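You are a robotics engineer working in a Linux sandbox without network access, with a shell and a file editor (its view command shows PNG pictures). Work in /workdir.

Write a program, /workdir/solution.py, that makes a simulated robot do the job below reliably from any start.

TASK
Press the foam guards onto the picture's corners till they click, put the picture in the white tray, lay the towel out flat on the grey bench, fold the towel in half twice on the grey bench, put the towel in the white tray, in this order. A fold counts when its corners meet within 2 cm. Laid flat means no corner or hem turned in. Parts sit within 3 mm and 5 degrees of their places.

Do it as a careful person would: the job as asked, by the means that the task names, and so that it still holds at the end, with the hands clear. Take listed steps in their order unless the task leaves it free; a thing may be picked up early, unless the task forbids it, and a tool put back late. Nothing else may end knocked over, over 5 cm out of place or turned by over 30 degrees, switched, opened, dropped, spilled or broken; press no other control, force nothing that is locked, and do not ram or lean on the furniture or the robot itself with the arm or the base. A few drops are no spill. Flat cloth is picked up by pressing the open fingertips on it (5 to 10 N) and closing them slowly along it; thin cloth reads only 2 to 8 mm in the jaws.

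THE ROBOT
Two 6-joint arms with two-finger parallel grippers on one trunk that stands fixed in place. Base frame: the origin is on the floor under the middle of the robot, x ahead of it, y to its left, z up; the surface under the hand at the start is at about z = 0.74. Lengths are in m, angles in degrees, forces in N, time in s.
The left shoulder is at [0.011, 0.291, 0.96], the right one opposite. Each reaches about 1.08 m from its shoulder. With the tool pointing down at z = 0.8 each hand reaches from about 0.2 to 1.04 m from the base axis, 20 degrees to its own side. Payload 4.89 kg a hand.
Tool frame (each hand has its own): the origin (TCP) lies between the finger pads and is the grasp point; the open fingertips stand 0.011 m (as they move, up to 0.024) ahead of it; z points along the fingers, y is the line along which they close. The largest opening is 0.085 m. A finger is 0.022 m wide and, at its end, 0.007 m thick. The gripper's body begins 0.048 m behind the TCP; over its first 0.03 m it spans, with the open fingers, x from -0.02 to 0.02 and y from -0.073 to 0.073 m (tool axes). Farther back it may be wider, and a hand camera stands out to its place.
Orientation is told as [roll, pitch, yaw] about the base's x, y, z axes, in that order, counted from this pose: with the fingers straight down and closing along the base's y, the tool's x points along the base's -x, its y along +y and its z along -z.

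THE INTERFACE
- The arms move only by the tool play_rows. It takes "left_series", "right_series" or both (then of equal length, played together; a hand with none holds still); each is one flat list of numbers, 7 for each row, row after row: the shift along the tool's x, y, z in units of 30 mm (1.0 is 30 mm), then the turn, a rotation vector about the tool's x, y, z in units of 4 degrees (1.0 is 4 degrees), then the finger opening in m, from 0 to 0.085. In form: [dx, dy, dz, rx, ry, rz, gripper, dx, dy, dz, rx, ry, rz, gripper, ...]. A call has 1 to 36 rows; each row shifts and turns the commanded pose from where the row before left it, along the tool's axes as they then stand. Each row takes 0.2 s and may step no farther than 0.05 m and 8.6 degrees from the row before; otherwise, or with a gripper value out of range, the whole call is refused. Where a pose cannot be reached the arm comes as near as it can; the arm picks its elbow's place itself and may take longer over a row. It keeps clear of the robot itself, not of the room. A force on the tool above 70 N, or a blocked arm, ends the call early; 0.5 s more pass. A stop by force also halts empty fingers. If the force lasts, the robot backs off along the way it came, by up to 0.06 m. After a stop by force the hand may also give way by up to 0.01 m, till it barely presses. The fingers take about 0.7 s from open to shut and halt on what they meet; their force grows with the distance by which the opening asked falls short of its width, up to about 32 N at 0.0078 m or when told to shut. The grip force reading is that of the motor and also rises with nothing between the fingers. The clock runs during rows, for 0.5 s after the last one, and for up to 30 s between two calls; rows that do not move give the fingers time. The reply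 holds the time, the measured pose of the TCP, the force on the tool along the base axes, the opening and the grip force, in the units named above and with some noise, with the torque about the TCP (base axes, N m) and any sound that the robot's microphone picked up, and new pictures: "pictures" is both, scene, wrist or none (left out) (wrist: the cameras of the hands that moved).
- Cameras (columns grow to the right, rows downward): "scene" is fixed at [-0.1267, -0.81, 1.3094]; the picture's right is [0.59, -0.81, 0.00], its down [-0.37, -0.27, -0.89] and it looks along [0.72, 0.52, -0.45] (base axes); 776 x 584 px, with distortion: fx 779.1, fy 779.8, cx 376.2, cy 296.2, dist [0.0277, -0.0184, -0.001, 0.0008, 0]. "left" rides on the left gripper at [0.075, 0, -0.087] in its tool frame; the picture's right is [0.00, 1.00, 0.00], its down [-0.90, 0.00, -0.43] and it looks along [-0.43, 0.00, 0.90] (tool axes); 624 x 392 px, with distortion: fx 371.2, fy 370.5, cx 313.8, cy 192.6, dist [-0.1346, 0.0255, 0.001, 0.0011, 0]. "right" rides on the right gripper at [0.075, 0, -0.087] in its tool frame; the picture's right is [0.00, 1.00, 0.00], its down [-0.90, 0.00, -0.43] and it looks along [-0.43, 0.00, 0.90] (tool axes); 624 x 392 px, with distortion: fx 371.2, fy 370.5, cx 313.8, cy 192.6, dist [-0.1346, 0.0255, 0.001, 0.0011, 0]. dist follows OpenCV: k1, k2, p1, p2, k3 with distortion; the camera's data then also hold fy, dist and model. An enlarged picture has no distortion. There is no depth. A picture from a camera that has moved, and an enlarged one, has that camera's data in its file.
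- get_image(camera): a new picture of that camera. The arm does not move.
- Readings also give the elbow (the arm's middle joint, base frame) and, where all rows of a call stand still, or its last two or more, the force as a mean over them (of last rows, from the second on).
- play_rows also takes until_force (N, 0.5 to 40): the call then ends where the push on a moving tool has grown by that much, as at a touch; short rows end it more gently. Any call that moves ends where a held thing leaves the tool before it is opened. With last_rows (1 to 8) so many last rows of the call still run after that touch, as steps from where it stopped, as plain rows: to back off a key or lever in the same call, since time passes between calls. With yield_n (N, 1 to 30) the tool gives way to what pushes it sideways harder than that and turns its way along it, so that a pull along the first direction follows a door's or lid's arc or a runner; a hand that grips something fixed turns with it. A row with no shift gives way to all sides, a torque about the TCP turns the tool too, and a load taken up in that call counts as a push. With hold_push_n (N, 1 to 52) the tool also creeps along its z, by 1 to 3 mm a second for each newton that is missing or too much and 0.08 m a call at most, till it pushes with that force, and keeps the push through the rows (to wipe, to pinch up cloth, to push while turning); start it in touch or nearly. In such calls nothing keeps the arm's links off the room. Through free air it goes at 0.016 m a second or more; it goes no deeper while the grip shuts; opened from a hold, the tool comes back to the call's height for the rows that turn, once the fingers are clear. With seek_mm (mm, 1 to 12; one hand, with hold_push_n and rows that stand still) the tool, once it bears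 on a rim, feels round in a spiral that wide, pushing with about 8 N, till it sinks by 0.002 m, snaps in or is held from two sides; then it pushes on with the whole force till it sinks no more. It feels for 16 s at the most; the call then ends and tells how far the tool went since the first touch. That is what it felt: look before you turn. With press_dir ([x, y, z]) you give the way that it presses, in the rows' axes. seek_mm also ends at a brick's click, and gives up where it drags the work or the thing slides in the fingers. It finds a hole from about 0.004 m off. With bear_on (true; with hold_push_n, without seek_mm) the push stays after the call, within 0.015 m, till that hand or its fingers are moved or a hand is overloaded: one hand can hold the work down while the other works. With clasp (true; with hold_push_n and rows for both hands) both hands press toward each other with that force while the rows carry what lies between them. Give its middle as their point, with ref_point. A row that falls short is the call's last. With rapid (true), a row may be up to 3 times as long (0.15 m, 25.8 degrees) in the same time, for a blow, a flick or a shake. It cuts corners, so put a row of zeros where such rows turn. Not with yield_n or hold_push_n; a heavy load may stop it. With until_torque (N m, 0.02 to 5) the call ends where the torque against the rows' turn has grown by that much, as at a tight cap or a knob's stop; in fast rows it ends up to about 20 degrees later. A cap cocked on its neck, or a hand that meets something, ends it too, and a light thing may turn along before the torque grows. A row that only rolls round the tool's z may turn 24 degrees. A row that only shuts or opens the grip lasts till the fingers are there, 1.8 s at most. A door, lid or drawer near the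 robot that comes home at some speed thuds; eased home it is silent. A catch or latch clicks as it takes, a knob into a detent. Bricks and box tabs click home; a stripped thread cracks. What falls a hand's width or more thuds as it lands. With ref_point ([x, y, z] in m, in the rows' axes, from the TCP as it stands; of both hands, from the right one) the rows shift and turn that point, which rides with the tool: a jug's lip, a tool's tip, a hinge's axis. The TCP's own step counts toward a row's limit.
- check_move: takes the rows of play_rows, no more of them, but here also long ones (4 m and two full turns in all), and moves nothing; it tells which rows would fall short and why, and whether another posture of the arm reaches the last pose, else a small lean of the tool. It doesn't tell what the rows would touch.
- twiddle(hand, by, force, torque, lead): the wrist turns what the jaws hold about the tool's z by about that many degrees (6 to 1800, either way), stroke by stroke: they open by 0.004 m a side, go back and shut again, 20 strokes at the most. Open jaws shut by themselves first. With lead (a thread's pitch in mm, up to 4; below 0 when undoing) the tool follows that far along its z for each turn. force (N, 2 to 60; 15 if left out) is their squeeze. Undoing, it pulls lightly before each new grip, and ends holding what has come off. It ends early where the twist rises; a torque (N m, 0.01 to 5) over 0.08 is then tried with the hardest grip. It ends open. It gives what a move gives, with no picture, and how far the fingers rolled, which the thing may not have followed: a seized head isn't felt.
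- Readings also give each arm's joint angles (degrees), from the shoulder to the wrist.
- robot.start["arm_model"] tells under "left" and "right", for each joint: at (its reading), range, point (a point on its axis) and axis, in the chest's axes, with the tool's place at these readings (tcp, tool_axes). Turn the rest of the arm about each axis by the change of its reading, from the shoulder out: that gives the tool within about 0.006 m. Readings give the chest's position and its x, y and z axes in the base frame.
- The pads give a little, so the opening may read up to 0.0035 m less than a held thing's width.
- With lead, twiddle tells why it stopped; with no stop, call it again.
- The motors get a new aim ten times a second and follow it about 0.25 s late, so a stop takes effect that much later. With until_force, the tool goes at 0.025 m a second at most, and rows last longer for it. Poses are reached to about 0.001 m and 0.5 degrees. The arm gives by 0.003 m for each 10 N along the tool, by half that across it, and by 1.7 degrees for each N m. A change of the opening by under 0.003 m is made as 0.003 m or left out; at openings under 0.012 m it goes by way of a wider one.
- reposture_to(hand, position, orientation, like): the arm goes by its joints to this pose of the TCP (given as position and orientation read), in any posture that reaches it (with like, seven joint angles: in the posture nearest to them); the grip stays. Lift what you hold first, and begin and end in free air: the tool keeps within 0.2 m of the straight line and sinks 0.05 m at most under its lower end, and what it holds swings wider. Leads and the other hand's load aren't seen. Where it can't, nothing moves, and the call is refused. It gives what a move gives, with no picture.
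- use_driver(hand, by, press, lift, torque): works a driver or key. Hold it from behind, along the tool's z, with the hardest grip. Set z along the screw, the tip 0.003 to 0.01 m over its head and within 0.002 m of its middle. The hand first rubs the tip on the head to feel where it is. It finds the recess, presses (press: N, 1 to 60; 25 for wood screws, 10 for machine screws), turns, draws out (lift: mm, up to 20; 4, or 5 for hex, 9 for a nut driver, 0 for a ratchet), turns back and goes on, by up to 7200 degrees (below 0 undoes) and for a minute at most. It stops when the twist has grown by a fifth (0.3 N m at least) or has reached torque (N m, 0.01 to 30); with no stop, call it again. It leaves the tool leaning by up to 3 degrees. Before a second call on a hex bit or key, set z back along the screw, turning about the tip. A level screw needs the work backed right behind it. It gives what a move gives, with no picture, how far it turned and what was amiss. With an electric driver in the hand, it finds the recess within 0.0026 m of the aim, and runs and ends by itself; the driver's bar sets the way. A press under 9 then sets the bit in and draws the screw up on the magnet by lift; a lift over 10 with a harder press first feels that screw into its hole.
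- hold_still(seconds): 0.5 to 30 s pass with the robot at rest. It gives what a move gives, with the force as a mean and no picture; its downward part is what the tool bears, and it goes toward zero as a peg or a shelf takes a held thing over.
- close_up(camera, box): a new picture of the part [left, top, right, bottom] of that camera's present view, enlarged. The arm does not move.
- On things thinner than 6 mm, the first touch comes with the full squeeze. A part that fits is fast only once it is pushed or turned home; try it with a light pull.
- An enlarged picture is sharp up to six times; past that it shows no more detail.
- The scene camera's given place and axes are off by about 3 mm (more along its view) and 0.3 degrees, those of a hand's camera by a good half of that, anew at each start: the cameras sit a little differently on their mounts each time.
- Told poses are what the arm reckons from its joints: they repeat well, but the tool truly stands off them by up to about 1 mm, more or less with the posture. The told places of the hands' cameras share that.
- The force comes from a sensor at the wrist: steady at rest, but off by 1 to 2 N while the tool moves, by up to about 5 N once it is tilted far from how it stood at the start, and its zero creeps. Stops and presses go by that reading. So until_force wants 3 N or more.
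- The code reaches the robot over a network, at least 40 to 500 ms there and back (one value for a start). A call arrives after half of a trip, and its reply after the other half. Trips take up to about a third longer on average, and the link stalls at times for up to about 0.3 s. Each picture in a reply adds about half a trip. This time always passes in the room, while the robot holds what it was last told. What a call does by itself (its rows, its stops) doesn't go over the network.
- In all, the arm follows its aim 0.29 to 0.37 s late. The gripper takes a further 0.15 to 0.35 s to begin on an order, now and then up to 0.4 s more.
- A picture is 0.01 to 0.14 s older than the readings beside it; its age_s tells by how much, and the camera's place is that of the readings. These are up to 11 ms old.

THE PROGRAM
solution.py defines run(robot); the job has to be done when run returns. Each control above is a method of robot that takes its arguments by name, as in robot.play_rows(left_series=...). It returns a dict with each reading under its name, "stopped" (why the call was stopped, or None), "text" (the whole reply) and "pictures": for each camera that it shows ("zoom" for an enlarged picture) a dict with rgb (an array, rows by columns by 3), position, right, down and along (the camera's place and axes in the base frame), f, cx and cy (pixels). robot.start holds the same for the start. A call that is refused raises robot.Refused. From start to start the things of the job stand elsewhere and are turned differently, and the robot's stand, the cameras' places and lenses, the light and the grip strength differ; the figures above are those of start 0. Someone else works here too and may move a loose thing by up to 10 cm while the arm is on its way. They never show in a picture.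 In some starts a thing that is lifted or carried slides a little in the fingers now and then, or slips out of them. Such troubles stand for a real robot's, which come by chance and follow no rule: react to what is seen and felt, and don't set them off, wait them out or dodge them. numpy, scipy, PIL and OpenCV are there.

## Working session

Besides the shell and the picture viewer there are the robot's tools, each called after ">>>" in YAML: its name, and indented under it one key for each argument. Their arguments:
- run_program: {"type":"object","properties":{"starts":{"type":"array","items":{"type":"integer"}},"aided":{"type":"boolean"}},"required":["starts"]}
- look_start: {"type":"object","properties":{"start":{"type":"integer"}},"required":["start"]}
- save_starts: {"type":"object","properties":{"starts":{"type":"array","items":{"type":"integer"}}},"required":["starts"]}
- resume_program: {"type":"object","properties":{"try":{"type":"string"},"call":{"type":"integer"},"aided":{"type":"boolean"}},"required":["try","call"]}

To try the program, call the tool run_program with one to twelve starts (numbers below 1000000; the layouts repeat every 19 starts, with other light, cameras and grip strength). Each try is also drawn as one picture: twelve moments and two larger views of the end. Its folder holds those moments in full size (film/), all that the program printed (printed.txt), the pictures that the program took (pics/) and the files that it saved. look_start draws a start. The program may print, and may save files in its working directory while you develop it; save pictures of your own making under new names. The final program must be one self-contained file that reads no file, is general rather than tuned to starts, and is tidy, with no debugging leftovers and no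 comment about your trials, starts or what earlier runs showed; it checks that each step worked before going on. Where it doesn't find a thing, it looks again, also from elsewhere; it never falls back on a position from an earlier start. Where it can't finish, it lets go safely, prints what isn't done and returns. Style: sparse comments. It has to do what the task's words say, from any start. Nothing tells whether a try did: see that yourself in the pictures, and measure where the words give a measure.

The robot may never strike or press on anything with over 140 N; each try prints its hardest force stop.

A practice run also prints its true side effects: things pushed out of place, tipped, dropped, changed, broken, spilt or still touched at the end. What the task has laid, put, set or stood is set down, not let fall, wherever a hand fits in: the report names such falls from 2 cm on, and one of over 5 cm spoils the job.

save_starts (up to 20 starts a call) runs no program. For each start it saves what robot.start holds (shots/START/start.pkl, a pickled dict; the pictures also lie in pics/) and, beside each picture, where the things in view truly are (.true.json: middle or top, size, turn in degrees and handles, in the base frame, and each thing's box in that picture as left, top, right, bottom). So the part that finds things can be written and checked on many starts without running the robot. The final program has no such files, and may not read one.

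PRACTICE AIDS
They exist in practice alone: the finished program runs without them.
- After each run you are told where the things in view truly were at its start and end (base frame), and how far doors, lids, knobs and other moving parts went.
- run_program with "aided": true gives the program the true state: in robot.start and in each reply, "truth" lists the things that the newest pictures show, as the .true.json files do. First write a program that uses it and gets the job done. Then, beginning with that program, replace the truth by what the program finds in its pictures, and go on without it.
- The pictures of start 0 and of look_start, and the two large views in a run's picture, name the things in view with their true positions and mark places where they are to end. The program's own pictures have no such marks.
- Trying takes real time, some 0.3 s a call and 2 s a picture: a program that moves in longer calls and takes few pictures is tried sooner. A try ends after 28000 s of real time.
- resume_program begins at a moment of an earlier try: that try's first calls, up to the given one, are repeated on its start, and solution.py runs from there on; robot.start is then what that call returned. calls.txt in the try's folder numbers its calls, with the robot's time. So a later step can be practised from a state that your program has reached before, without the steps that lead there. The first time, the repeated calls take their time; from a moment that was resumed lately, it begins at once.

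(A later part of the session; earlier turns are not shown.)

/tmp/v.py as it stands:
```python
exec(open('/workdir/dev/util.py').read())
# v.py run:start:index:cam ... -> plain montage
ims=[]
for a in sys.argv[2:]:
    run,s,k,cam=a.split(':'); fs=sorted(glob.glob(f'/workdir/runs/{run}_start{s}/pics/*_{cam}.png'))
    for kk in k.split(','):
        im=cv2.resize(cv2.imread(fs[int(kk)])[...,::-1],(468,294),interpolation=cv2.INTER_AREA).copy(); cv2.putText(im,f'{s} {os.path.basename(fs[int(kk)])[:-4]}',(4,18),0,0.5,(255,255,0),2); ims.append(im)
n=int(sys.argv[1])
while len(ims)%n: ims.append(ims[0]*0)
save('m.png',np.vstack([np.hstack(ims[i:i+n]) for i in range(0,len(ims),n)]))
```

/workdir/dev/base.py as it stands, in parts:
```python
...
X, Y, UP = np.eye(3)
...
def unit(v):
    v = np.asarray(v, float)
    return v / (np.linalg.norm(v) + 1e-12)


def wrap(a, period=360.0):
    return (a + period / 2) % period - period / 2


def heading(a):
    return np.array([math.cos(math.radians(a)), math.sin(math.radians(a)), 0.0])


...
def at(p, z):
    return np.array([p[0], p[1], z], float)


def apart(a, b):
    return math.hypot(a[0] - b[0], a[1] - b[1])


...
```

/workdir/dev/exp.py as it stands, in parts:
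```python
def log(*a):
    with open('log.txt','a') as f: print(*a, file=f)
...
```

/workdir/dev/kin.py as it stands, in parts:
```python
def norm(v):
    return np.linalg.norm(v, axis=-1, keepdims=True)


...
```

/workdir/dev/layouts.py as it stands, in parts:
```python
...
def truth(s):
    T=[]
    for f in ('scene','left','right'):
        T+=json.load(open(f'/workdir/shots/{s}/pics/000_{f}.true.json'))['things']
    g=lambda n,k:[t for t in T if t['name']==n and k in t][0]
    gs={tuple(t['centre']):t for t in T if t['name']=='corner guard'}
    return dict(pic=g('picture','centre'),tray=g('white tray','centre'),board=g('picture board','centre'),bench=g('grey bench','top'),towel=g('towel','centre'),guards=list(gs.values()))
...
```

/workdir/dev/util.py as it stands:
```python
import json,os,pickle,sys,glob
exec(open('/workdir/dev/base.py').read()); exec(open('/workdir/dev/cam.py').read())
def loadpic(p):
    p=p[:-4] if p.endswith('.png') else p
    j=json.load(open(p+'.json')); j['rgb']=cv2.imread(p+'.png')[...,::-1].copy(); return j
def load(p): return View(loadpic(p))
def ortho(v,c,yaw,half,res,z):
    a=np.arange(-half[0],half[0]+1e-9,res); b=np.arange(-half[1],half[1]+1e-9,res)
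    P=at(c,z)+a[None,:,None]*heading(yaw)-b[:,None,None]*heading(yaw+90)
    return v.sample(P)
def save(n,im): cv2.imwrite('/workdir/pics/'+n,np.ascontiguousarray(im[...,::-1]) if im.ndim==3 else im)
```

View /workdir/pics/m.png

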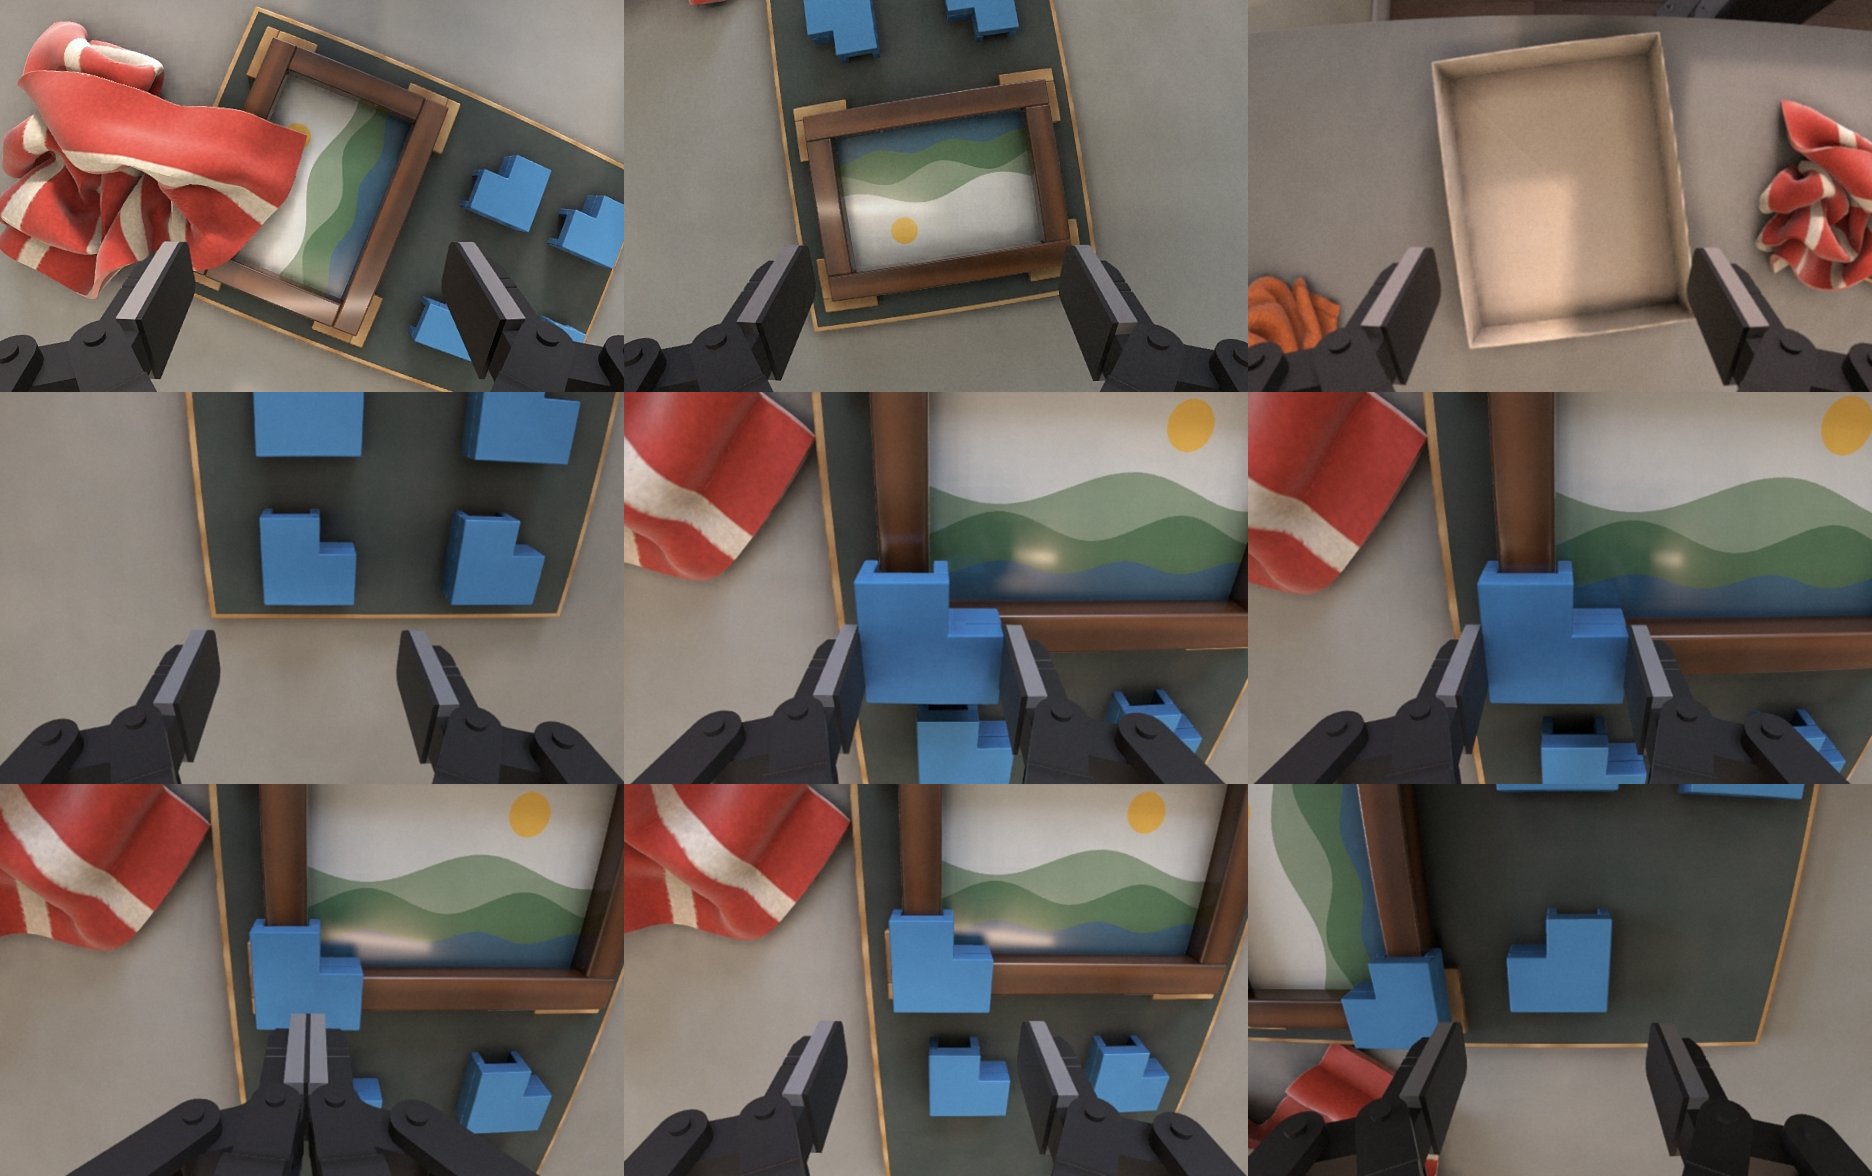

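```bash
cd /workdir; grep -E 'V|grip|touch|push|ERR|press' runs/009_start9/log.txt | cut -c1-200 | head -22; grep -E 'V| touch |push' runs/009_start28/log.txt | cut -c1-230 | head -9; cat runs/019_start1/log.txt | cut -c1-200; A=""; for s in 9 47; do A="$A 017:$s:1,2,3,4:left 017:$s:1,2,3,4,5,6,7,8:right"; done; python3 /tmp/v.py 4 $A
```

```text
V 0 (48, 0, [(0, 0), (1, 0), (0, 1), (-1, -1)])
0 grip t 7.8 l [0.7785, 0.0049, 0.7881] [0.0, -0.1, 6.1] F [-0.1, 0.4, 3.2] gap 0.028 gf 36.3 
 touch -11.4 t 12.9 l [0.6242, -0.029, 0.7964] [0.1, 0.2, 6.1] F [0.4, -0.3, 2.8] gap 0.0476 gf 38.4 
 push [  0.2  -0.4 -13.2] t 15.3 l [0.6244, -0.0292, 0.7946] [0.3, 0.1, 6.1] F [-3.2, -1.0, 24.9] gap 0.0476 gf 38.9 heard: snap t: 15.3
 ERR1 (array([0.8, 0.3, 8. ]), 0.0, 0, [0.763, 0.782])
 touch2 t 21.0 l [0.6244, -0.0328, 0.8061] [-0.2, 0.2, 6.1] F [-0.6, 0.3, 1.6] gap 0.0 gf 31.4 stopped in row 3 (left hand): the force on the tool changed by as much as was asked; the commanded pose n
 press t 23.0 l [0.6246, -0.0329, 0.8059] [-0.2, 0.0, 6.2] F [-8.4, 5.7, 34.6] gap 0.0 gf 28.9 
 ERR2 (array([ 0.8, -0.7,  8. ]), 0.0, 0, [0.763, 0.782])
1 grip t 32.5 l [0.6989, -0.0099, 0.7769] [0.0, -0.1, -84.1] F [-3.1, -0.7, 14.5] gap 0.03 gf 28.1 
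 touch -10.3 t 37.9 l [0.6095, 0.1041, 0.7975] [0.4, 0.0, 5.8] F [0.8, 0.4, 1.7] gap 0.0277 gf 35.1 stopped in row 3 (left hand): the force on the tool changed by as much as was asked; the commanded p
 push [  0.2   0.1 -10.9] t 40.2 l [0.6095, 0.1035, 0.7969] [0.2, -0.1, 5.7] F [-5.8, 3.0, 24.3] gap 0.0277 gf 34.4  t: 40.2
 ERR1 (array([ 0.7,  0. , 10. ]), 1.0, 0, [0.764, 0.783])
 touch2 t 46.1 l [0.6095, 0.1088, 0.8071] [0.2, -0.1, 5.7] F [0.3, 0.2, 1.5] gap 0.0 gf 28.4 stopped in row 3 (left hand): the force on the tool changed by as much as was asked; the commanded pose now
 press t 48.1 l [0.6097, 0.1087, 0.8057] [0.2, -0.1, 5.7] F [-7.9, 3.9, 34.6] gap 0.0 gf 29.1 heard: snap
 ERR2 (array([0.7, 0. , 9. ]), 0.0, 0, [0.763, 0.782])
2 grip t 57.0 l [0.7642, 0.0971, 0.7773] [0.0, 0.0, 95.9] F [-2.7, 0.1, 11.9] gap 0.028 gf 38.7 
 touch -10.1 t 64.7 l [0.5133, 0.0982, 0.7977] [-0.1, 0.0, -83.8] F [0.5, -0.4, 1.0] gap 0.0277 gf 38.8 stopped in row 2 (left hand): the force on the tool changed by as much as was asked; the command
 push [  0.2  -0.6 -10.8] t 67.0 l [0.5135, 0.0978, 0.797] [0.0, 0.0, -83.8] F [-5.0, 2.7, 25.7] gap 0.0277 gf 39.1  t: 67.0
 ERR1 (array([ 3.2, -0.3, 14. ]), 0.0, 14, [0.763, 0.793])
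 touch2 t 72.8 l [0.5072, 0.098, 0.8069] [0.0, 0.0, -83.9] F [0.5, 0.1, 1.9] gap 0.0 gf 28.6 stopped in row 3 (left hand): the force on the tool changed by as much as was asked; the commanded pose now
 press t 74.8 l [0.5074, 0.0978, 0.806] [0.3, 0.0, -83.9] F [-5.0, 3.7, 35.3] gap 0.0 gf 29.0 heard: snap
 ERR2 (array([ 1.2, -0.3,  9. ]), 0.0, 0, [0.763, 0.782])
V 1 (48, 0, [(2, 0), (0, 2), (-2, 0), (0, -2)])
 touch -2.0 t 13.8 l [0.6238, -0.0273, 0.8058] [-0.1, 0.2, 6.0] F [0.0, 0.6, 1.0] gap 0.0476 gf 40.1 stopped in row 5 (left hand): the force on the tool changed by as much as was asked; the commanded pose now lies on the row's lin
 push [  0.3  -1.1 -13.4] t 16.5 l [0.6243, -0.0279, 0.7944] [0.1, -0.1, 6.1] F [-4.7, 0.5, 24.2] gap 0.0476 gf 40.3  t: 16.5
 touch -10.6 t 41.9 l [0.6103, 0.1023, 0.7972] [0.0, 0.0, 5.6] F [-0.5, 0.0, 1.2] gap 0.0276 gf 35.5 stopped in row 3 (left hand): the force on the tool changed by as much as was asked; the commanded pose now lies on the row's lin
 push [ -0.2   0.8 -11.1] t 44.5 l [0.6103, 0.1023, 0.7967] [0.0, -0.1, 5.6] F [-6.8, 2.4, 26.0] gap 0.0276 gf 35.1  t: 44.5
 touch -10.4 t 72.5 l [0.5112, 0.1007, 0.7974] [-0.3, 0.4, -83.8] F [-0.3, 0.2, 0.2] gap 0.028 gf 35.1 stopped in row 2 (left hand): the force on the tool changed by as much as was asked; the commanded pose now lies on the row's l
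 push [ -1.2   0.5 -10.9] t 75.1 l [0.5109, 0.1007, 0.7969] [0.1, 0.3, -83.8] F [-6.8, 3.2, 24.9] gap 0.0276 gf 34.8  t: 75.1
 touch -10.1 t 99.9 l [0.5256, -0.0445, 0.7977] [-0.4, 0.4, -83.9] F [-0.3, 0.6, 1.2] gap 0.0276 gf 40.2 stopped in row 3 (left hand): the force on the tool changed by as much as was asked; the commanded pose now lies on the row's
 push [ -1.8   1.5 -11. ] t 102.5 l [0.5256, -0.0445, 0.7968] [0.0, 0.2, -83.9] F [-6.5, 2.5, 26.4] gap 0.0272 gf 39.9  t: 102.5
t 1.6 l [0.5316, 0.1498, 1.1888] [-0.2, 24.7, -0.1] F [-0.5, -0.8, 0.3] gap 0.0853 gf 0.1 r [0.5311, -0.4201, 1.1892] [0.1, 24.6, 0.0] F [0.7, 0.4, 0.6] gap 0.0853 gf 0.2 
lane 0.4 -0.15 shift 0 0.164
t 9.7 l [0.5727, 0.0609, 0.7839] [0.0, -0.1, 54.9] F [-0.4, 0.4, 0.7] gap 0.0337 gf 0.0 stopped in row 1 (left hand): the force on the tool changed by as much as was asked; the commanded pose now lies
t 11.5 l [0.5726, 0.0612, 0.7858] [0.0, -0.1, 55.0] F [0.7, 0.0, -0.2] gap 0.018 gf 42.8 
t 14.4 l [0.5723, 0.2236, 0.7859] [-0.2, 0.1, 54.8] F [1.1, -7.1, 0.5] gap 0.018 gf 42.6 
t 20.0 l [0.5845, 0.2387, 1.0099] [-0.3, 25.1, -0.2] F [-0.9, -1.2, 0.3] gap 0.0853 gf 0.1 r [0.5351, -0.1726, 1.039] [-0.3, 25.0, 0.0] F [0.7, 0.3, -0.1] gap 0.0853 gf 0.0 
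board [0, -3] 0.0 [(0.754, 0), (0.754, 0), (0.754, 0), (0.754, 0)] ([[0.462, -0.181, 0.743], [0.546, -0.265, 0.744], [0.548, -0.02, 0.743], [0.358, -0.145, 0.744]], 0.32, 0.8)
```

View /workdir/pics/m.png

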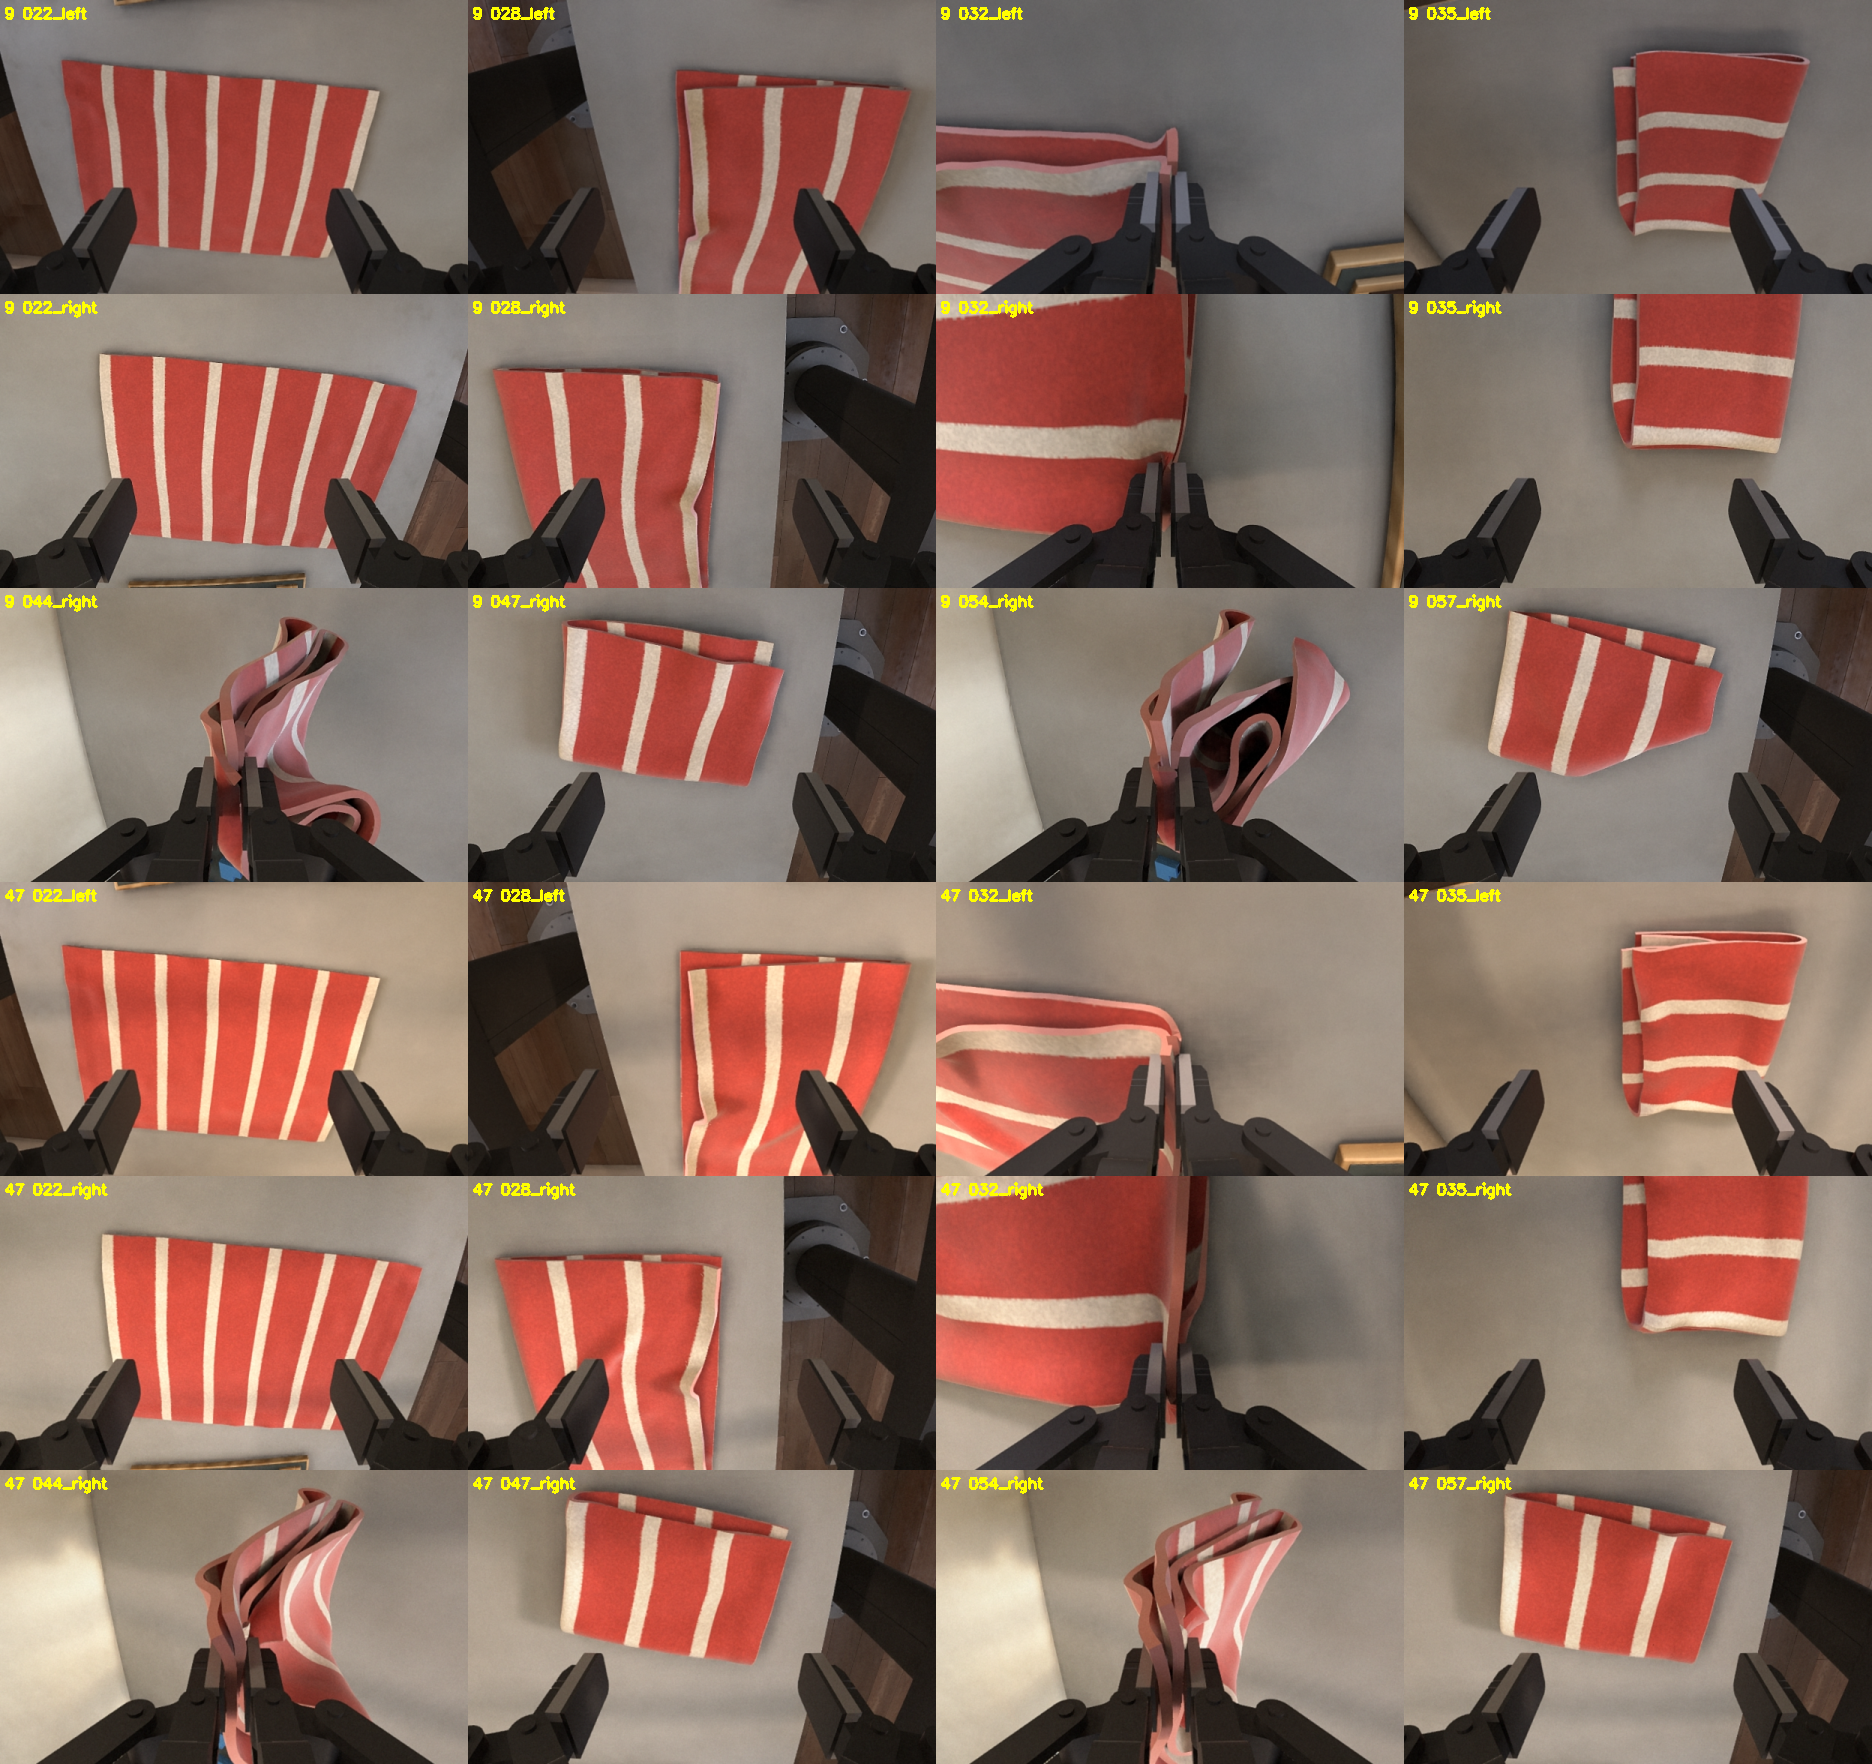

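```bash
cd /workdir; cat > dev/see.py <<'E'
def ramp(x, low, high):
    return np.clip((x - low) / (high - low), 0, 1).astype(np.float32)


def oblong(a, b):
    return np.array([[a, b], [-a, b], [-a, -b], [a, -b]]) / 2


def place(pose, points, z=0.0):
    """Points of a thing at pose (x, y, yaw) in the base frame."""
    points = np.asarray(points, float)
    return at(pose, 0) + points[..., :1] * heading(pose[2]) + points[..., 1:2] * heading(pose[2] + 90) + np.multiply.outer(z, UP)


def local(pose, P):
    return (np.asarray(P, float)[..., :2] - pose[:2]) @ np.array([heading(pose[2])[:2], heading(pose[2] + 90)[:2]]).T


def tip_lead(gap):
    """How far the fingertips stand ahead of the TCP."""
    return 0.011 + 0.05715 * (math.sqrt(1 - ((gap / 2 - 0.0049) / 0.05715) ** 2) - 0.753)


class View:
    """A hand camera's picture with its colours sorted out."""

    def __init__(self, pic, tool, gap, white=None):
        self.rgb = np.ascontiguousarray(pic['rgb'][..., :3]).astype(np.uint8)
        self.c = np.array(pic['position'], float)
        u, _, vt = np.linalg.svd(np.array([pic['right'], pic['down'], pic['along']], float))
        self.A = u @ vt
        self.K = np.array([[pic['f'], 0, pic['cx']], [0, pic.get('fy', pic['f']), pic['cy']], [0, 0, 1.0]])
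        self.dist = np.array(pic['dist'] if pic.get('dist') is not None else [0.0] * 5, float)
        self.free = self.beside_fingers(tool, gap)
        soft = cv2.GaussianBlur(self.rgb.astype(np.float32), (0, 0), 0.8) + 4
        self.white = self.bench_colour(soft) if white is None else white
        r, g, b = cv2.split(soft / self.white.astype(np.float32))
        rg, gb = np.log(r / g), np.log(g / b)
        self.light = (r + g + b) / 3
        self.warm = rg + gb
        self.cool = b - r
        self.rusty = r - g
        self.red = ramp(rg - gb, 0.2, 0.4)
        self.blue = ramp(self.cool, 0.4, 0.6) * ramp(self.warm, -0.4, -0.6)
        self.brown = ramp(rg, 0.05, 0.2) * (1 - self.red) * ramp(gb, 0.5, 0.4)
        self.grey = ramp(np.hypot(rg, gb), 0.2, 0.12) * ramp(self.light, 0.5, 0.72)
        self.bare = self.free * (cv2.morphologyEx(self.red, cv2.MORPH_CLOSE, np.ones((15, 15))) < 0.5)

    def beside_fingers(self, tool, gap):
        p, R = tool
        free = np.ones(self.rgb.shape[:2], np.float32)
        tip, y = tip_lead(gap), gap / 2
        pad = [(0.013, y - 0.001, tip + 0.002), (0.013, y + 0.010, tip + 0.002), (0.013, y - 0.001, tip - 0.04), (0.013, y + 0.017, tip - 0.04)]
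        link = [(0.016, y - 0.001, tip - 0.036), (0.016, y + 0.027, tip - 0.03), (0.021, 0.005, -0.05), (0.021, 0.075, -0.04)]
        for side in (1, -1):
            for part in (pad, link):
                uv = self.project(p + np.array([(s * a, side * b, c) for a, b, c in part for s in (1, -1)]) @ R.T, clip=False)
                cv2.fillConvexPoly(free, cv2.convexHull(np.int32(uv.round())), 0)
        return free

    def bench_colour(self, soft):
        px = soft[self.free > 0][::7]
        px = px[px.mean(1) > np.percentile(px.mean(1), 35)]
        tint = np.log(px[:, :2] / px[:, 1:])
        count, xs, ys = np.histogram2d(*tint.T, bins=50, range=[[-0.2, 0.3]] * 2)
        i, j = np.unravel_index(np.argmax(cv2.GaussianBlur(count, (0, 0), 2)), count.shape)
        return np.median(px[np.hypot(tint[:, 0] - xs[i], tint[:, 1] - ys[j]) < 0.05], 0)

    def project(self, P, clip=True):
        q = (np.asarray(P, float) - self.c) @ self.A.T
        z = np.maximum(q[..., 2], 1e-6)
        x, y = q[..., 0] / z, q[..., 1] / z
        r2 = x * x + y * y
        k1, k2, p1, p2, k3 = self.dist
        off = ((q[..., 2] < 0.01) | (r2 > 1.6)) & clip
        r2 = np.minimum(r2, 1.6)
        k = 1 + r2 * (k1 + r2 * (k2 + r2 * k3))
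        u = (x * k + 2 * p1 * x * y + p2 * (r2 + 2 * x * x)) * self.K[0, 0] + self.K[0, 2]
        v = (y * k + p1 * (r2 + 2 * y * y) + 2 * p2 * x * y) * self.K[1, 1] + self.K[1, 2]
        return np.stack([np.where(off, -1e4, u), np.where(off, -1e4, v)], -1)

    def sample(self, P, layer):
        uv = self.project(P).astype(np.float32)
        return cv2.remap(getattr(self, layer), uv[..., 0], uv[..., 1], cv2.INTER_LINEAR)


class Chart:
    """A level sheet at height z on which views are drawn; rows run along x, columns along y."""

    def __init__(self, views, centre, half, res, z):
        self.views, self.res, self.z = views, res, z
        half = np.broadcast_to(half, 2)
        self.origin = np.asarray(centre, float)[:2] - half
        self.P = self.point(np.moveaxis(np.indices(np.int32(2 * half / res) + 1), 0, -1))

    def point(self, ij):
        xy = self.origin + np.asarray(ij, float) * self.res
        return np.concatenate([xy, np.full(xy.shape[:-1] + (1,), self.z)], -1)

    def pixels(self, P):
        return np.int32(np.round((np.asarray(P, float)[..., :2] - self.origin) / self.res))[..., ::-1].copy()

    def draw(self, layer, where='free'):
        total, seen = 0, 0
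        for view in self.views:
            w = (view.sample(self.P, where) > 0.99) * ((view.c[2] - self.z) / np.linalg.norm(self.P - view.c, axis=-1)) ** 8
            total, seen = total + w * view.sample(self.P, layer), seen + w
        return (total / np.maximum(seen, 1e-9)).astype(np.float32), (seen > 0).astype(np.float32)


def search(chart, image, seen, shape, yaws, count=1):
    """The poses at which the shape's body stands out most from its surround, each with its contrast."""
    body, surround, hole = shape
    n = int(np.linalg.norm(surround, axis=1).max() / chart.res) + 1
    best, best_yaw = np.full(image.shape, -9.0, np.float32), np.zeros(image.shape)
    for yaw in yaws:
        stencil = np.zeros((2 * n + 1, 2 * n + 1), np.uint8)
        for outline, label in ((surround, 1), (body, 2), (hole, 1)):
            if outline is not None:
                ij = place((0, 0, yaw), outline)[:, 1::-1] / chart.res + n
                cv2.fillPoly(stencil, [np.int32(ij * 16)], label, shift=4)
        means, share = [], 1.0
        for label in (2, 1):
            k = np.float32(stencil == label)
            k /= k.sum()
            part = np.maximum(cv2.filter2D(seen, -1, k, borderType=cv2.BORDER_CONSTANT), 1e-3)
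            means.append(cv2.filter2D(image * seen, -1, k, borderType=cv2.BORDER_CONSTANT) / part)
            share = share * np.minimum(part / 0.75, 1)
        score = (means[0] - means[1]) * share
        best_yaw[score > best] = yaw
        best = np.maximum(best, score)
    found = []
    for _ in range(count):
        ij = np.unravel_index(np.argmax(best), best.shape)
        found.append((np.array([*chart.point(ij)[:2], best_yaw[ij]]), float(best[ij])))
        best[np.linalg.norm(chart.P - chart.P[ij], axis=-1) < 0.6 * np.ptp(body, axis=0).min()] = -9
    return found


def refine(views, layer, pose, edges, reaches, least, where='free'):
    """Fits the pose to the steps down in a layer across edges (from, to, top z, foot z; the thing on their left).
    Gives the pose and the share of the edges in sight that agree."""
    points, normals, heights = [], [], []
    for a, b, top, foot in edges:
        a, b = np.array(a, float), np.array(b, float)
        for t in np.linspace(0, 1, int(np.linalg.norm(b - a) / 0.002) + 2):
            points.append(a + t * (b - a))
            normals.append(unit([b[1] - a[1], a[0] - b[0]]))
            heights.append((top, foot))
    points, normals, heights = np.array(points), np.array(normals), np.array(heights)
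    pose, agree = np.array(pose, float), 0.0
    for reach in reaches:
        n = place((0, 0, pose[2]), normals)
        offsets = np.linspace(-1, 1, 41) * (reach + 0.002)
        k = max(1, round(0.0012 / (offsets[1] - offsets[0])))
        rows, misses, weights, shown = [], [], [], 0
        for view in views:
            facing = np.sum((view.c - place(pose, points)) * n, 1) > 0
            P = place(pose, points, np.where(facing, heights[:, 1], heights[:, 0]))
            lines = P[:, None] + offsets[:, None] * n[:, None]
            profile = cv2.GaussianBlur(view.sample(lines, layer), (2 * k + 1, 1), 0)
            step = profile[:, :-2 * k] - profile[:, 2 * k:]
            peak = np.maximum(step - 0.7 * step.max(1, keepdims=True), 0) + 1e-9
            peak *= np.abs(np.arange(step.shape[1]) - step.argmax(1)[:, None]) <= 2 * k
            clear = view.sample(lines, where).min(1) > 0.99
            shown += clear.sum()
            arm = P - at(pose, 0)
            rows.append(np.c_[n[:, :2], arm[:, 0] * n[:, 1] - arm[:, 1] * n[:, 0]])
            misses.append(peak @ offsets[k:-k] / (peak.sum(1) + 1e-12))
            weights.append(clear * ramp(step.max(1), least / 2, least * 1.5))
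        J, miss, weight = np.vstack(rows), np.concatenate(misses), np.concatenate(weights)
        change = np.zeros(3)
        for scale in (reach, reach / 2, reach / 4, reach / 4):
            w = weight / (1 + ((miss - J @ change) / scale) ** 2) ** 2
            change = np.linalg.solve(J.T @ (J * w[:, None]) + np.diag([0.3, 0.3, 0.0003]), J.T @ (w * miss))
        pose += [change[0], change[1], math.degrees(change[2])]
        agree = np.sum((weight > 0.5) & (np.abs(miss - J @ change) < 0.6 * reach)) / max(shown, 0.3 * len(points))
    return pose, agree
E
cat > dev/things.py <<'E'
BENCH = 0.74
BOARD_TOP, BOARD_SIZE = BENCH + 0.014, (0.22, 0.34)
TRAY_FLOOR, TRAY_RIM, TRAY_SIZE = BENCH + 0.004, BENCH + 0.055, (0.23, 0.29)
FRAME_SIZE, FRAME_HEIGHT, BAR, GLASS = (0.17, 0.13), 0.02, 0.018, 0.006
GUARD_HEIGHT, GUARD_CAP = 0.019, 0.008
GUARD = np.array([[-24, -24], [24, -24], [24, 5], [5, 5], [5, 24], [-24, 24]]) / 1000


def sides(outline, top, foot, trim):
    edges = []
    for a, b in zip(outline, np.roll(outline, -1, 0)):
        edges.append((a + unit(b - a) * trim, b - unit(b - a) * trim, top, foot))
    return edges


def fit_frame(views, pose, foot=BOARD_TOP, reaches=(0.006, 0.003, 0.002), trim=0.003):
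    top = foot + FRAME_HEIGHT
    edges = sides(oblong(*FRAME_SIZE), top, foot, 0.04)
    edges += sides(oblong(FRAME_SIZE[0] - 2 * BAR, FRAME_SIZE[1] - 2 * BAR)[::-1], top, foot + GLASS, trim)
    return refine(views, 'rusty', pose, edges, reaches, 0.06, 'plain')


def find_frame(views, centre, half, foot=BOARD_TOP):
    chart = Chart(views, centre, half, 0.003, foot + 0.016)
    a, b = FRAME_SIZE
    shape = oblong(a, b), oblong(a + 0.024, b + 0.024), oblong(a - 2 * BAR, b - 2 * BAR)
    (pose, score), = search(chart, *chart.draw('brown', 'plain'), shape, np.arange(0, 180, 3.0))
    pose, agree = fit_frame(views, pose, foot)
    return pose if score > 0.3 and agree > 0.45 else None


def fit_guard(views, pose, top, reaches=(0.005, 0.003, 0.0015)):
    edges = sides(GUARD, top, top - GUARD_HEIGHT, 0.002)
    for k in (1, 4):
        a, b = edges[k][:2]
        edges[k] = (a + unit(b - a) * 0.006, b - unit(b - a) * 0.006, top, top - GUARD_CAP)
    return refine(views, 'cool', pose, edges, reaches, 0.1)


def find_guards(views, centre, half, top):
    chart = Chart(views, centre, half, 0.002, top - 0.004)
    found = search(chart, *chart.draw('blue'), (GUARD, oblong(0.06, 0.06), None), np.arange(0, 360, 9.0), 6)
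    fits = [fit_guard(views, pose, top) for pose, score in found if score > 0.45]
    return [pose for pose, agree in fits if agree > 0.55]


def find_board(views, centre, half):
    chart = Chart(views, centre, half, 0.004, BOARD_TOP)
    grey, seen = chart.draw('grey', 'bare')
    a, b = BOARD_SIZE
    (pose, score), = search(chart, 1 - grey, seen, (oblong(a, b), oblong(a + 0.05, b + 0.05), None), np.arange(0, 180, 3.0))
    pose, _ = refine(views, 'dark', pose, sides(oblong(a - 0.007, b - 0.007), BOARD_TOP, BOARD_TOP, 0.01), (0.012, 0.006, 0.004), 0.08, 'bare')
    return pose if score > 0.35 else None


def find_tray(views, centre, half):
    chart = Chart(views, centre, half, 0.004, TRAY_RIM - 0.005)
    a, b = TRAY_SIZE
    (pose, score), = search(chart, *chart.draw('beige', 'bare'), (oblong(a, b), oblong(a + 0.05, b + 0.05), oblong(a - 0.12, b - 0.12)), np.arange(0, 180, 3.0))
    pose, agree = refine(views, 'pale', pose, sides(oblong(a, b), TRAY_RIM, BENCH, 0.01), (0.012, 0.006, 0.003), 0.03, 'bare')
    return pose, score, agree


def find_front(views):
    """The x of the bench's front edge."""
    chart = Chart(views, (0.45, -0.1), (0.4, 0.5), 0.004, BENCH)
    grey, seen = chart.draw('grey')
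    solid = cv2.erode(np.uint8((grey > 0.5) | (seen == 0)), np.ones((12, 5), np.uint8), anchor=(2, 0)) * seen
    first = solid.argmax(0)[solid.any(0)]
    return chart.point((np.percentile(first, 35), 0))[0] if len(first) > 50 else None
E
python3 - <<'E'
s=open('/workdir/dev/see.py').read()
s=s.replace("""        self.bare = self.free * (cv2.morphologyEx(self.red, cv2.MORPH_CLOSE, np.ones((15, 15))) < 0.5)
""","""        self.dark = -self.light
        self.beige = ramp(self.warm, -0.1, 0.25) * ramp(self.warm, 0.5, 0.35) * ramp(self.light, 0.5, 0.7)
        self.pale = self.warm + 0.3 * self.light
        self.bare = self.free * (cv2.morphologyEx(self.red, cv2.MORPH_CLOSE, np.ones((15, 15))) < 0.5)
        self.plain = self.bare * (cv2.dilate(self.blue, np.ones((5, 5))) < 0.5)
""")
open('/workdir/dev/see.py','w').write(s)
E
cat > dev/data.py <<'E'
import json,os,pickle,sys,glob,time
for f in('base','see','things'): exec(open(f'/workdir/dev/{f}.py').read())
def loadpic(p):
    p=p[:-4] if p.endswith('.png') else p
    j=json.load(open(p+'.json')); j['rgb']=cv2.imread(p+'.png')[...,::-1].copy(); return j
MA=np.array([[0,1,0],[-.9025,0,-.4307],[-.4307,0,.9025]])
def load(p,gap=0.085,white=None):
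    j=loadpic(p); A=np.array([j['right'],j['down'],j['along']]); R=A.T@MA; t=np.array(j['position'])-R@[0.075,0,-0.087]
    return View(j,(t,R),gap,white)
def save(n,im): cv2.imwrite('/workdir/pics/'+n,np.ascontiguousarray(im[...,::-1]) if im.ndim==3 else im)
def sheet(ims,n,name='m.png',scale=1):
    ims=[cv2.resize(i,None,fx=scale,fy=scale,interpolation=cv2.INTER_AREA) for i in ims]
    while len(ims)%n: ims.append(ims[0]*0)
    save(name,np.vstack([np.hstack(ims[i:i+n]) for i in range(0,len(ims),n)]))
def outline(im,v,pose,pts,z,col=(0,255,0)):
    cv2.polylines(im,[np.int32(v.project(place(pose,pts,z))*16)],True,col,1,cv2.LINE_AA,4)
def lab19(s):
    d=f'/workdir/runs/019_start{s}'; L=[json.loads(l) for l in open(d+'/truth.jsonl')]; out={}
    fs={c:sorted(glob.glob(d+f'/pics/*_{c}.png')) for c in('left','right')}
    cur={}
    for f in('scene','left','right'):
        for t in json.load(open(f'/workdir/shots/{s}/pics/000_{f}.true.json'))['things']: cur[t['name']]=t
    for l,(a,b) in zip(L,((1,1),(2,2),(3,3),(4,None),(None,4))):
        cur=dict(cur)
        for t in l['truth']:
            cur[t['name']]=t
            if t['name']=='picture': cur['picture board']=dict(t,centre=(np.array(t['centre'])-0.078*heading(t['yaw']+90)).tolist())
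        cur['guards']=[t for t in l['truth'] if t['name']=='corner guard']
        out[l['tag']]=(fs['left'][a] if a else None,fs['right'][b] if b else None,cur)
    return out
S19=[1,3,4,5,6,8,10,11,14,15,16,18]
def err(p,t,per=180):
    if p is None: return 'None'
    c=t.get('centre',t.get('top')); return '(%.1f %.1f %.1f)'%((p[0]-c[0])*1000,(p[1]-c[1])*1000,wrap(p[2]-t['yaw'],per))
E
cat > /tmp/c.py <<'E'
exec(open('/workdir/dev/data.py').read())
ims=[]
for s in S19:
    D=lab19(s); l,r,T=D['survey']; v,u=load(l),load(r); t0=time.time()
    f=find_front([v,u]); c=(0.6,-0.1); half=(0.42,0.75)
    B=find_board([v,u],c,half); F=find_frame([v,u],B,0.25); tr,sc,ag=find_tray([v,u],c,half)
    G=find_guards([v,u],B,0.22,0.773)
    print(s,'front %.0f'%(1000*(f-T['grey bench']['top'][0]+0.4)),'B',err(B,T['picture board']),'F',err(F,T['picture']),'T',err(tr,T['white tray']),'%.2f %.2f'%(sc,ag),len(G),'%.1fs'%(time.time()-t0),end=' | ')
    l,r,T=D['close']; v2,u2=load(l,white=v.white),load(r,white=u.white)
    F=find_frame([v2],T['picture']['centre'],0.15); tr,sc,ag=find_tray([u2],tr,0.25); print('F',err(F,T['picture']),'T',err(tr,T['white tray']),'%.2f %.2f'%(sc,ag),end=' | ')
    l,r,T=D['pulled']; v3=load(l,white=v.white); B=find_board([v3],T['picture board']['centre'],0.3); G=find_guards([v3],B,0.22,0.773)
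    print('B',err(B,T['picture board']),'F',err(find_frame([v3],B,0.25),T['picture']),*[err(g,min(T['guards'],key=lambda t:apart(t['centre'],g)),360) for g in G])
    im=v3.rgb.copy(); im[v3.free==0]//=2; im[v3.free==0,2]=150
    for g in G: outline(im,v3,g,GUARD,0.773,(255,255,0))
    outline(im,v3,B,oblong(*BOARD_SIZE),0.754); im2=u2.rgb.copy(); outline(im2,u2,tr,oblong(*TRAY_SIZE),0.795); ims+=[im,im2]
sheet(ims[:12],4,scale=0.75)
E
python3 /tmp/c.py
```

```text
1 front -10 B (2.9 -0.0 0.1) F (0.4 0.2 -0.0) T (-0.3 0.3 0.4) 0.23 0.90 4 7.1s | F (-0.1 -0.7 -1.4) T (-3.5 -21.7 -0.2) 0.15 0.41 | B (1.8 -3.0 -0.0) F (1.1 0.9 -0.1) (0.3 -1.8 0.0) (1.3 -2.0 0.5) (0.7 -1.3 0.4) (1.7 -1.1 0.2)
3 front -10 B (-409.5 -585.3 -9.9) F None T (-0.4 0.8 -0.1) 0.20 0.57 0 3.9s | F None T (0.2 0.4 -0.3) 0.19 0.56 | B (-1.4 -3.5 -0.1) F (-0.3 -2.3 0.0) (-2.7 -2.1 -0.4) (-2.0 -2.3 -0.5) (-2.2 -2.4 -0.5)
4 front -8 B (-2.3 -1.6 -0.1) F None T (1.2 0.9 -0.6) 0.26 0.99 4 4.2s | F (-0.8 1.8 0.4) T (1.2 0.5 -0.3) 0.24 0.99 | B (-0.3 1.4 0.0) F (-0.8 0.8 -0.4) (-1.5 0.1 0.2) (-1.6 -0.7 -0.7) (-1.4 0.1 -0.1) (-1.6 0.1 -0.5)
5 front -8 B (-0.4 -4.0 0.2) F None T (0.1 -4.5 -0.2) 0.24 0.97 4 4.8s | F (0.4 -2.4 -0.1) T (0.9 -4.3 -0.2) 0.23 1.00 | B (0.3 -2.6 -0.4) F (0.3 -2.7 -0.4) (0.4 -2.8 0.1) (-0.3 -2.4 -0.1) (-0.6 -3.0 -0.1) (-0.3 -2.7 0.0)
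6 front -10 B (0.5 -0.8 0.2) F None T (-0.9 1.6 0.3) 0.25 0.77 4 7.4s | F None T (0.5 2.4 0.4) 0.21 0.99 | B (2.2 -0.3 -0.1) F None (1.6 -1.5 -0.3) (0.3 -1.0 -0.4) (0.7 -1.4 -1.0) (1.0 -2.0 -0.4)
8 front -6 B (0.6 -4.6 0.3) F None T (-1.6 -5.2 -0.2) 0.28 0.86 4 7.5s | F (4.2 -2.8 0.5) T (-0.2 -5.5 -0.2) 0.24 1.00 | B (2.4 1.9 0.1) F None (0.1 -2.0 0.5) (-1.4 -1.6 0.2) (-0.4 -1.2 0.5) (0.4 -1.8 0.4)
10 front -8 B (-69.3 -50.2 0.2) F None T (1.2 -1.9 -0.3) 0.21 0.72 3 7.1s | F None T (3.6 -2.2 -0.7) 0.18 0.99 | B (0.1 -1.3 -0.0) F (-0.3 -2.7 -0.3) (0.5 -2.8 -0.1) (-0.0 -2.9 0.2) (-0.1 -2.9 -0.6) (-0.2 -3.1 0.1)
11 front -6 B (0.3 -0.0 0.3) F None T (207.2 499.1 61.7) 0.21 0.25 4 7.1s | F (2.0 0.1 -0.4) T (-23.6 308.6 25.5) 0.00 0.05 | B (2.8 -0.3 -0.3) F (2.9 -0.3 -0.5) (2.4 -0.7 0.4) (1.8 -0.5 0.1) (1.8 -1.1 0.1) (1.9 -0.2 -0.2)
14 front -12 B (-86.0 -13.5 0.7) F None T (-2.6 -2.5 0.1) 0.26 0.80 4 7.0s | F (-1.5 -3.2 -0.3) T (-0.8 -1.7 0.1) 0.25 0.99 | B (-0.2 1.6 0.2) F None (-0.4 -0.9 -0.5) (-0.5 -0.3 0.3) (0.3 -0.4 0.4) (-0.4 -1.2 0.4)
15 front -10 B (-2.3 0.2 0.2) F (-2.0 1.7 -0.2) T (-1.9 4.2 -0.2) 0.23 0.78 2 7.1s | F None T (-1.0 3.7 -0.1) 0.21 1.00 | B (-0.1 0.6 -0.0) F (-0.5 1.8 -0.1) (-1.1 2.0 -0.1) (-1.8 1.3 -0.2) (-1.1 1.3 0.4)
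16 front -12 B (-0.8 -1.6 0.6) F (-1.8 -0.8 -0.0) T (-2.0 2.1 0.4) 0.24 0.98 4 7.1s | F None T (-0.5 2.0 0.2) 0.24 1.00 | B (-0.5 2.4 -0.1) F (-0.3 0.0 -0.3) (-2.0 1.9 1.2) (-2.1 1.9 -0.1) (-0.8 2.2 -0.2) (-1.2 1.9 0.6)
18 front -8 B (2.6 -0.0 -0.5) F (3.0 -0.1 -0.8) T (0.5 -3.7 0.1) 0.25 0.82 4 7.0s | F (4.3 0.9 -1.0) T (3.3 -4.3 -0.1) 0.18 1.00 | B (4.0 1.4 -0.3) F (3.5 2.3 -0.5) (3.8 1.8 -0.5) (3.1 2.2 -0.1) (3.7 1.3 0.3) (3.4 2.6 0.4)
```

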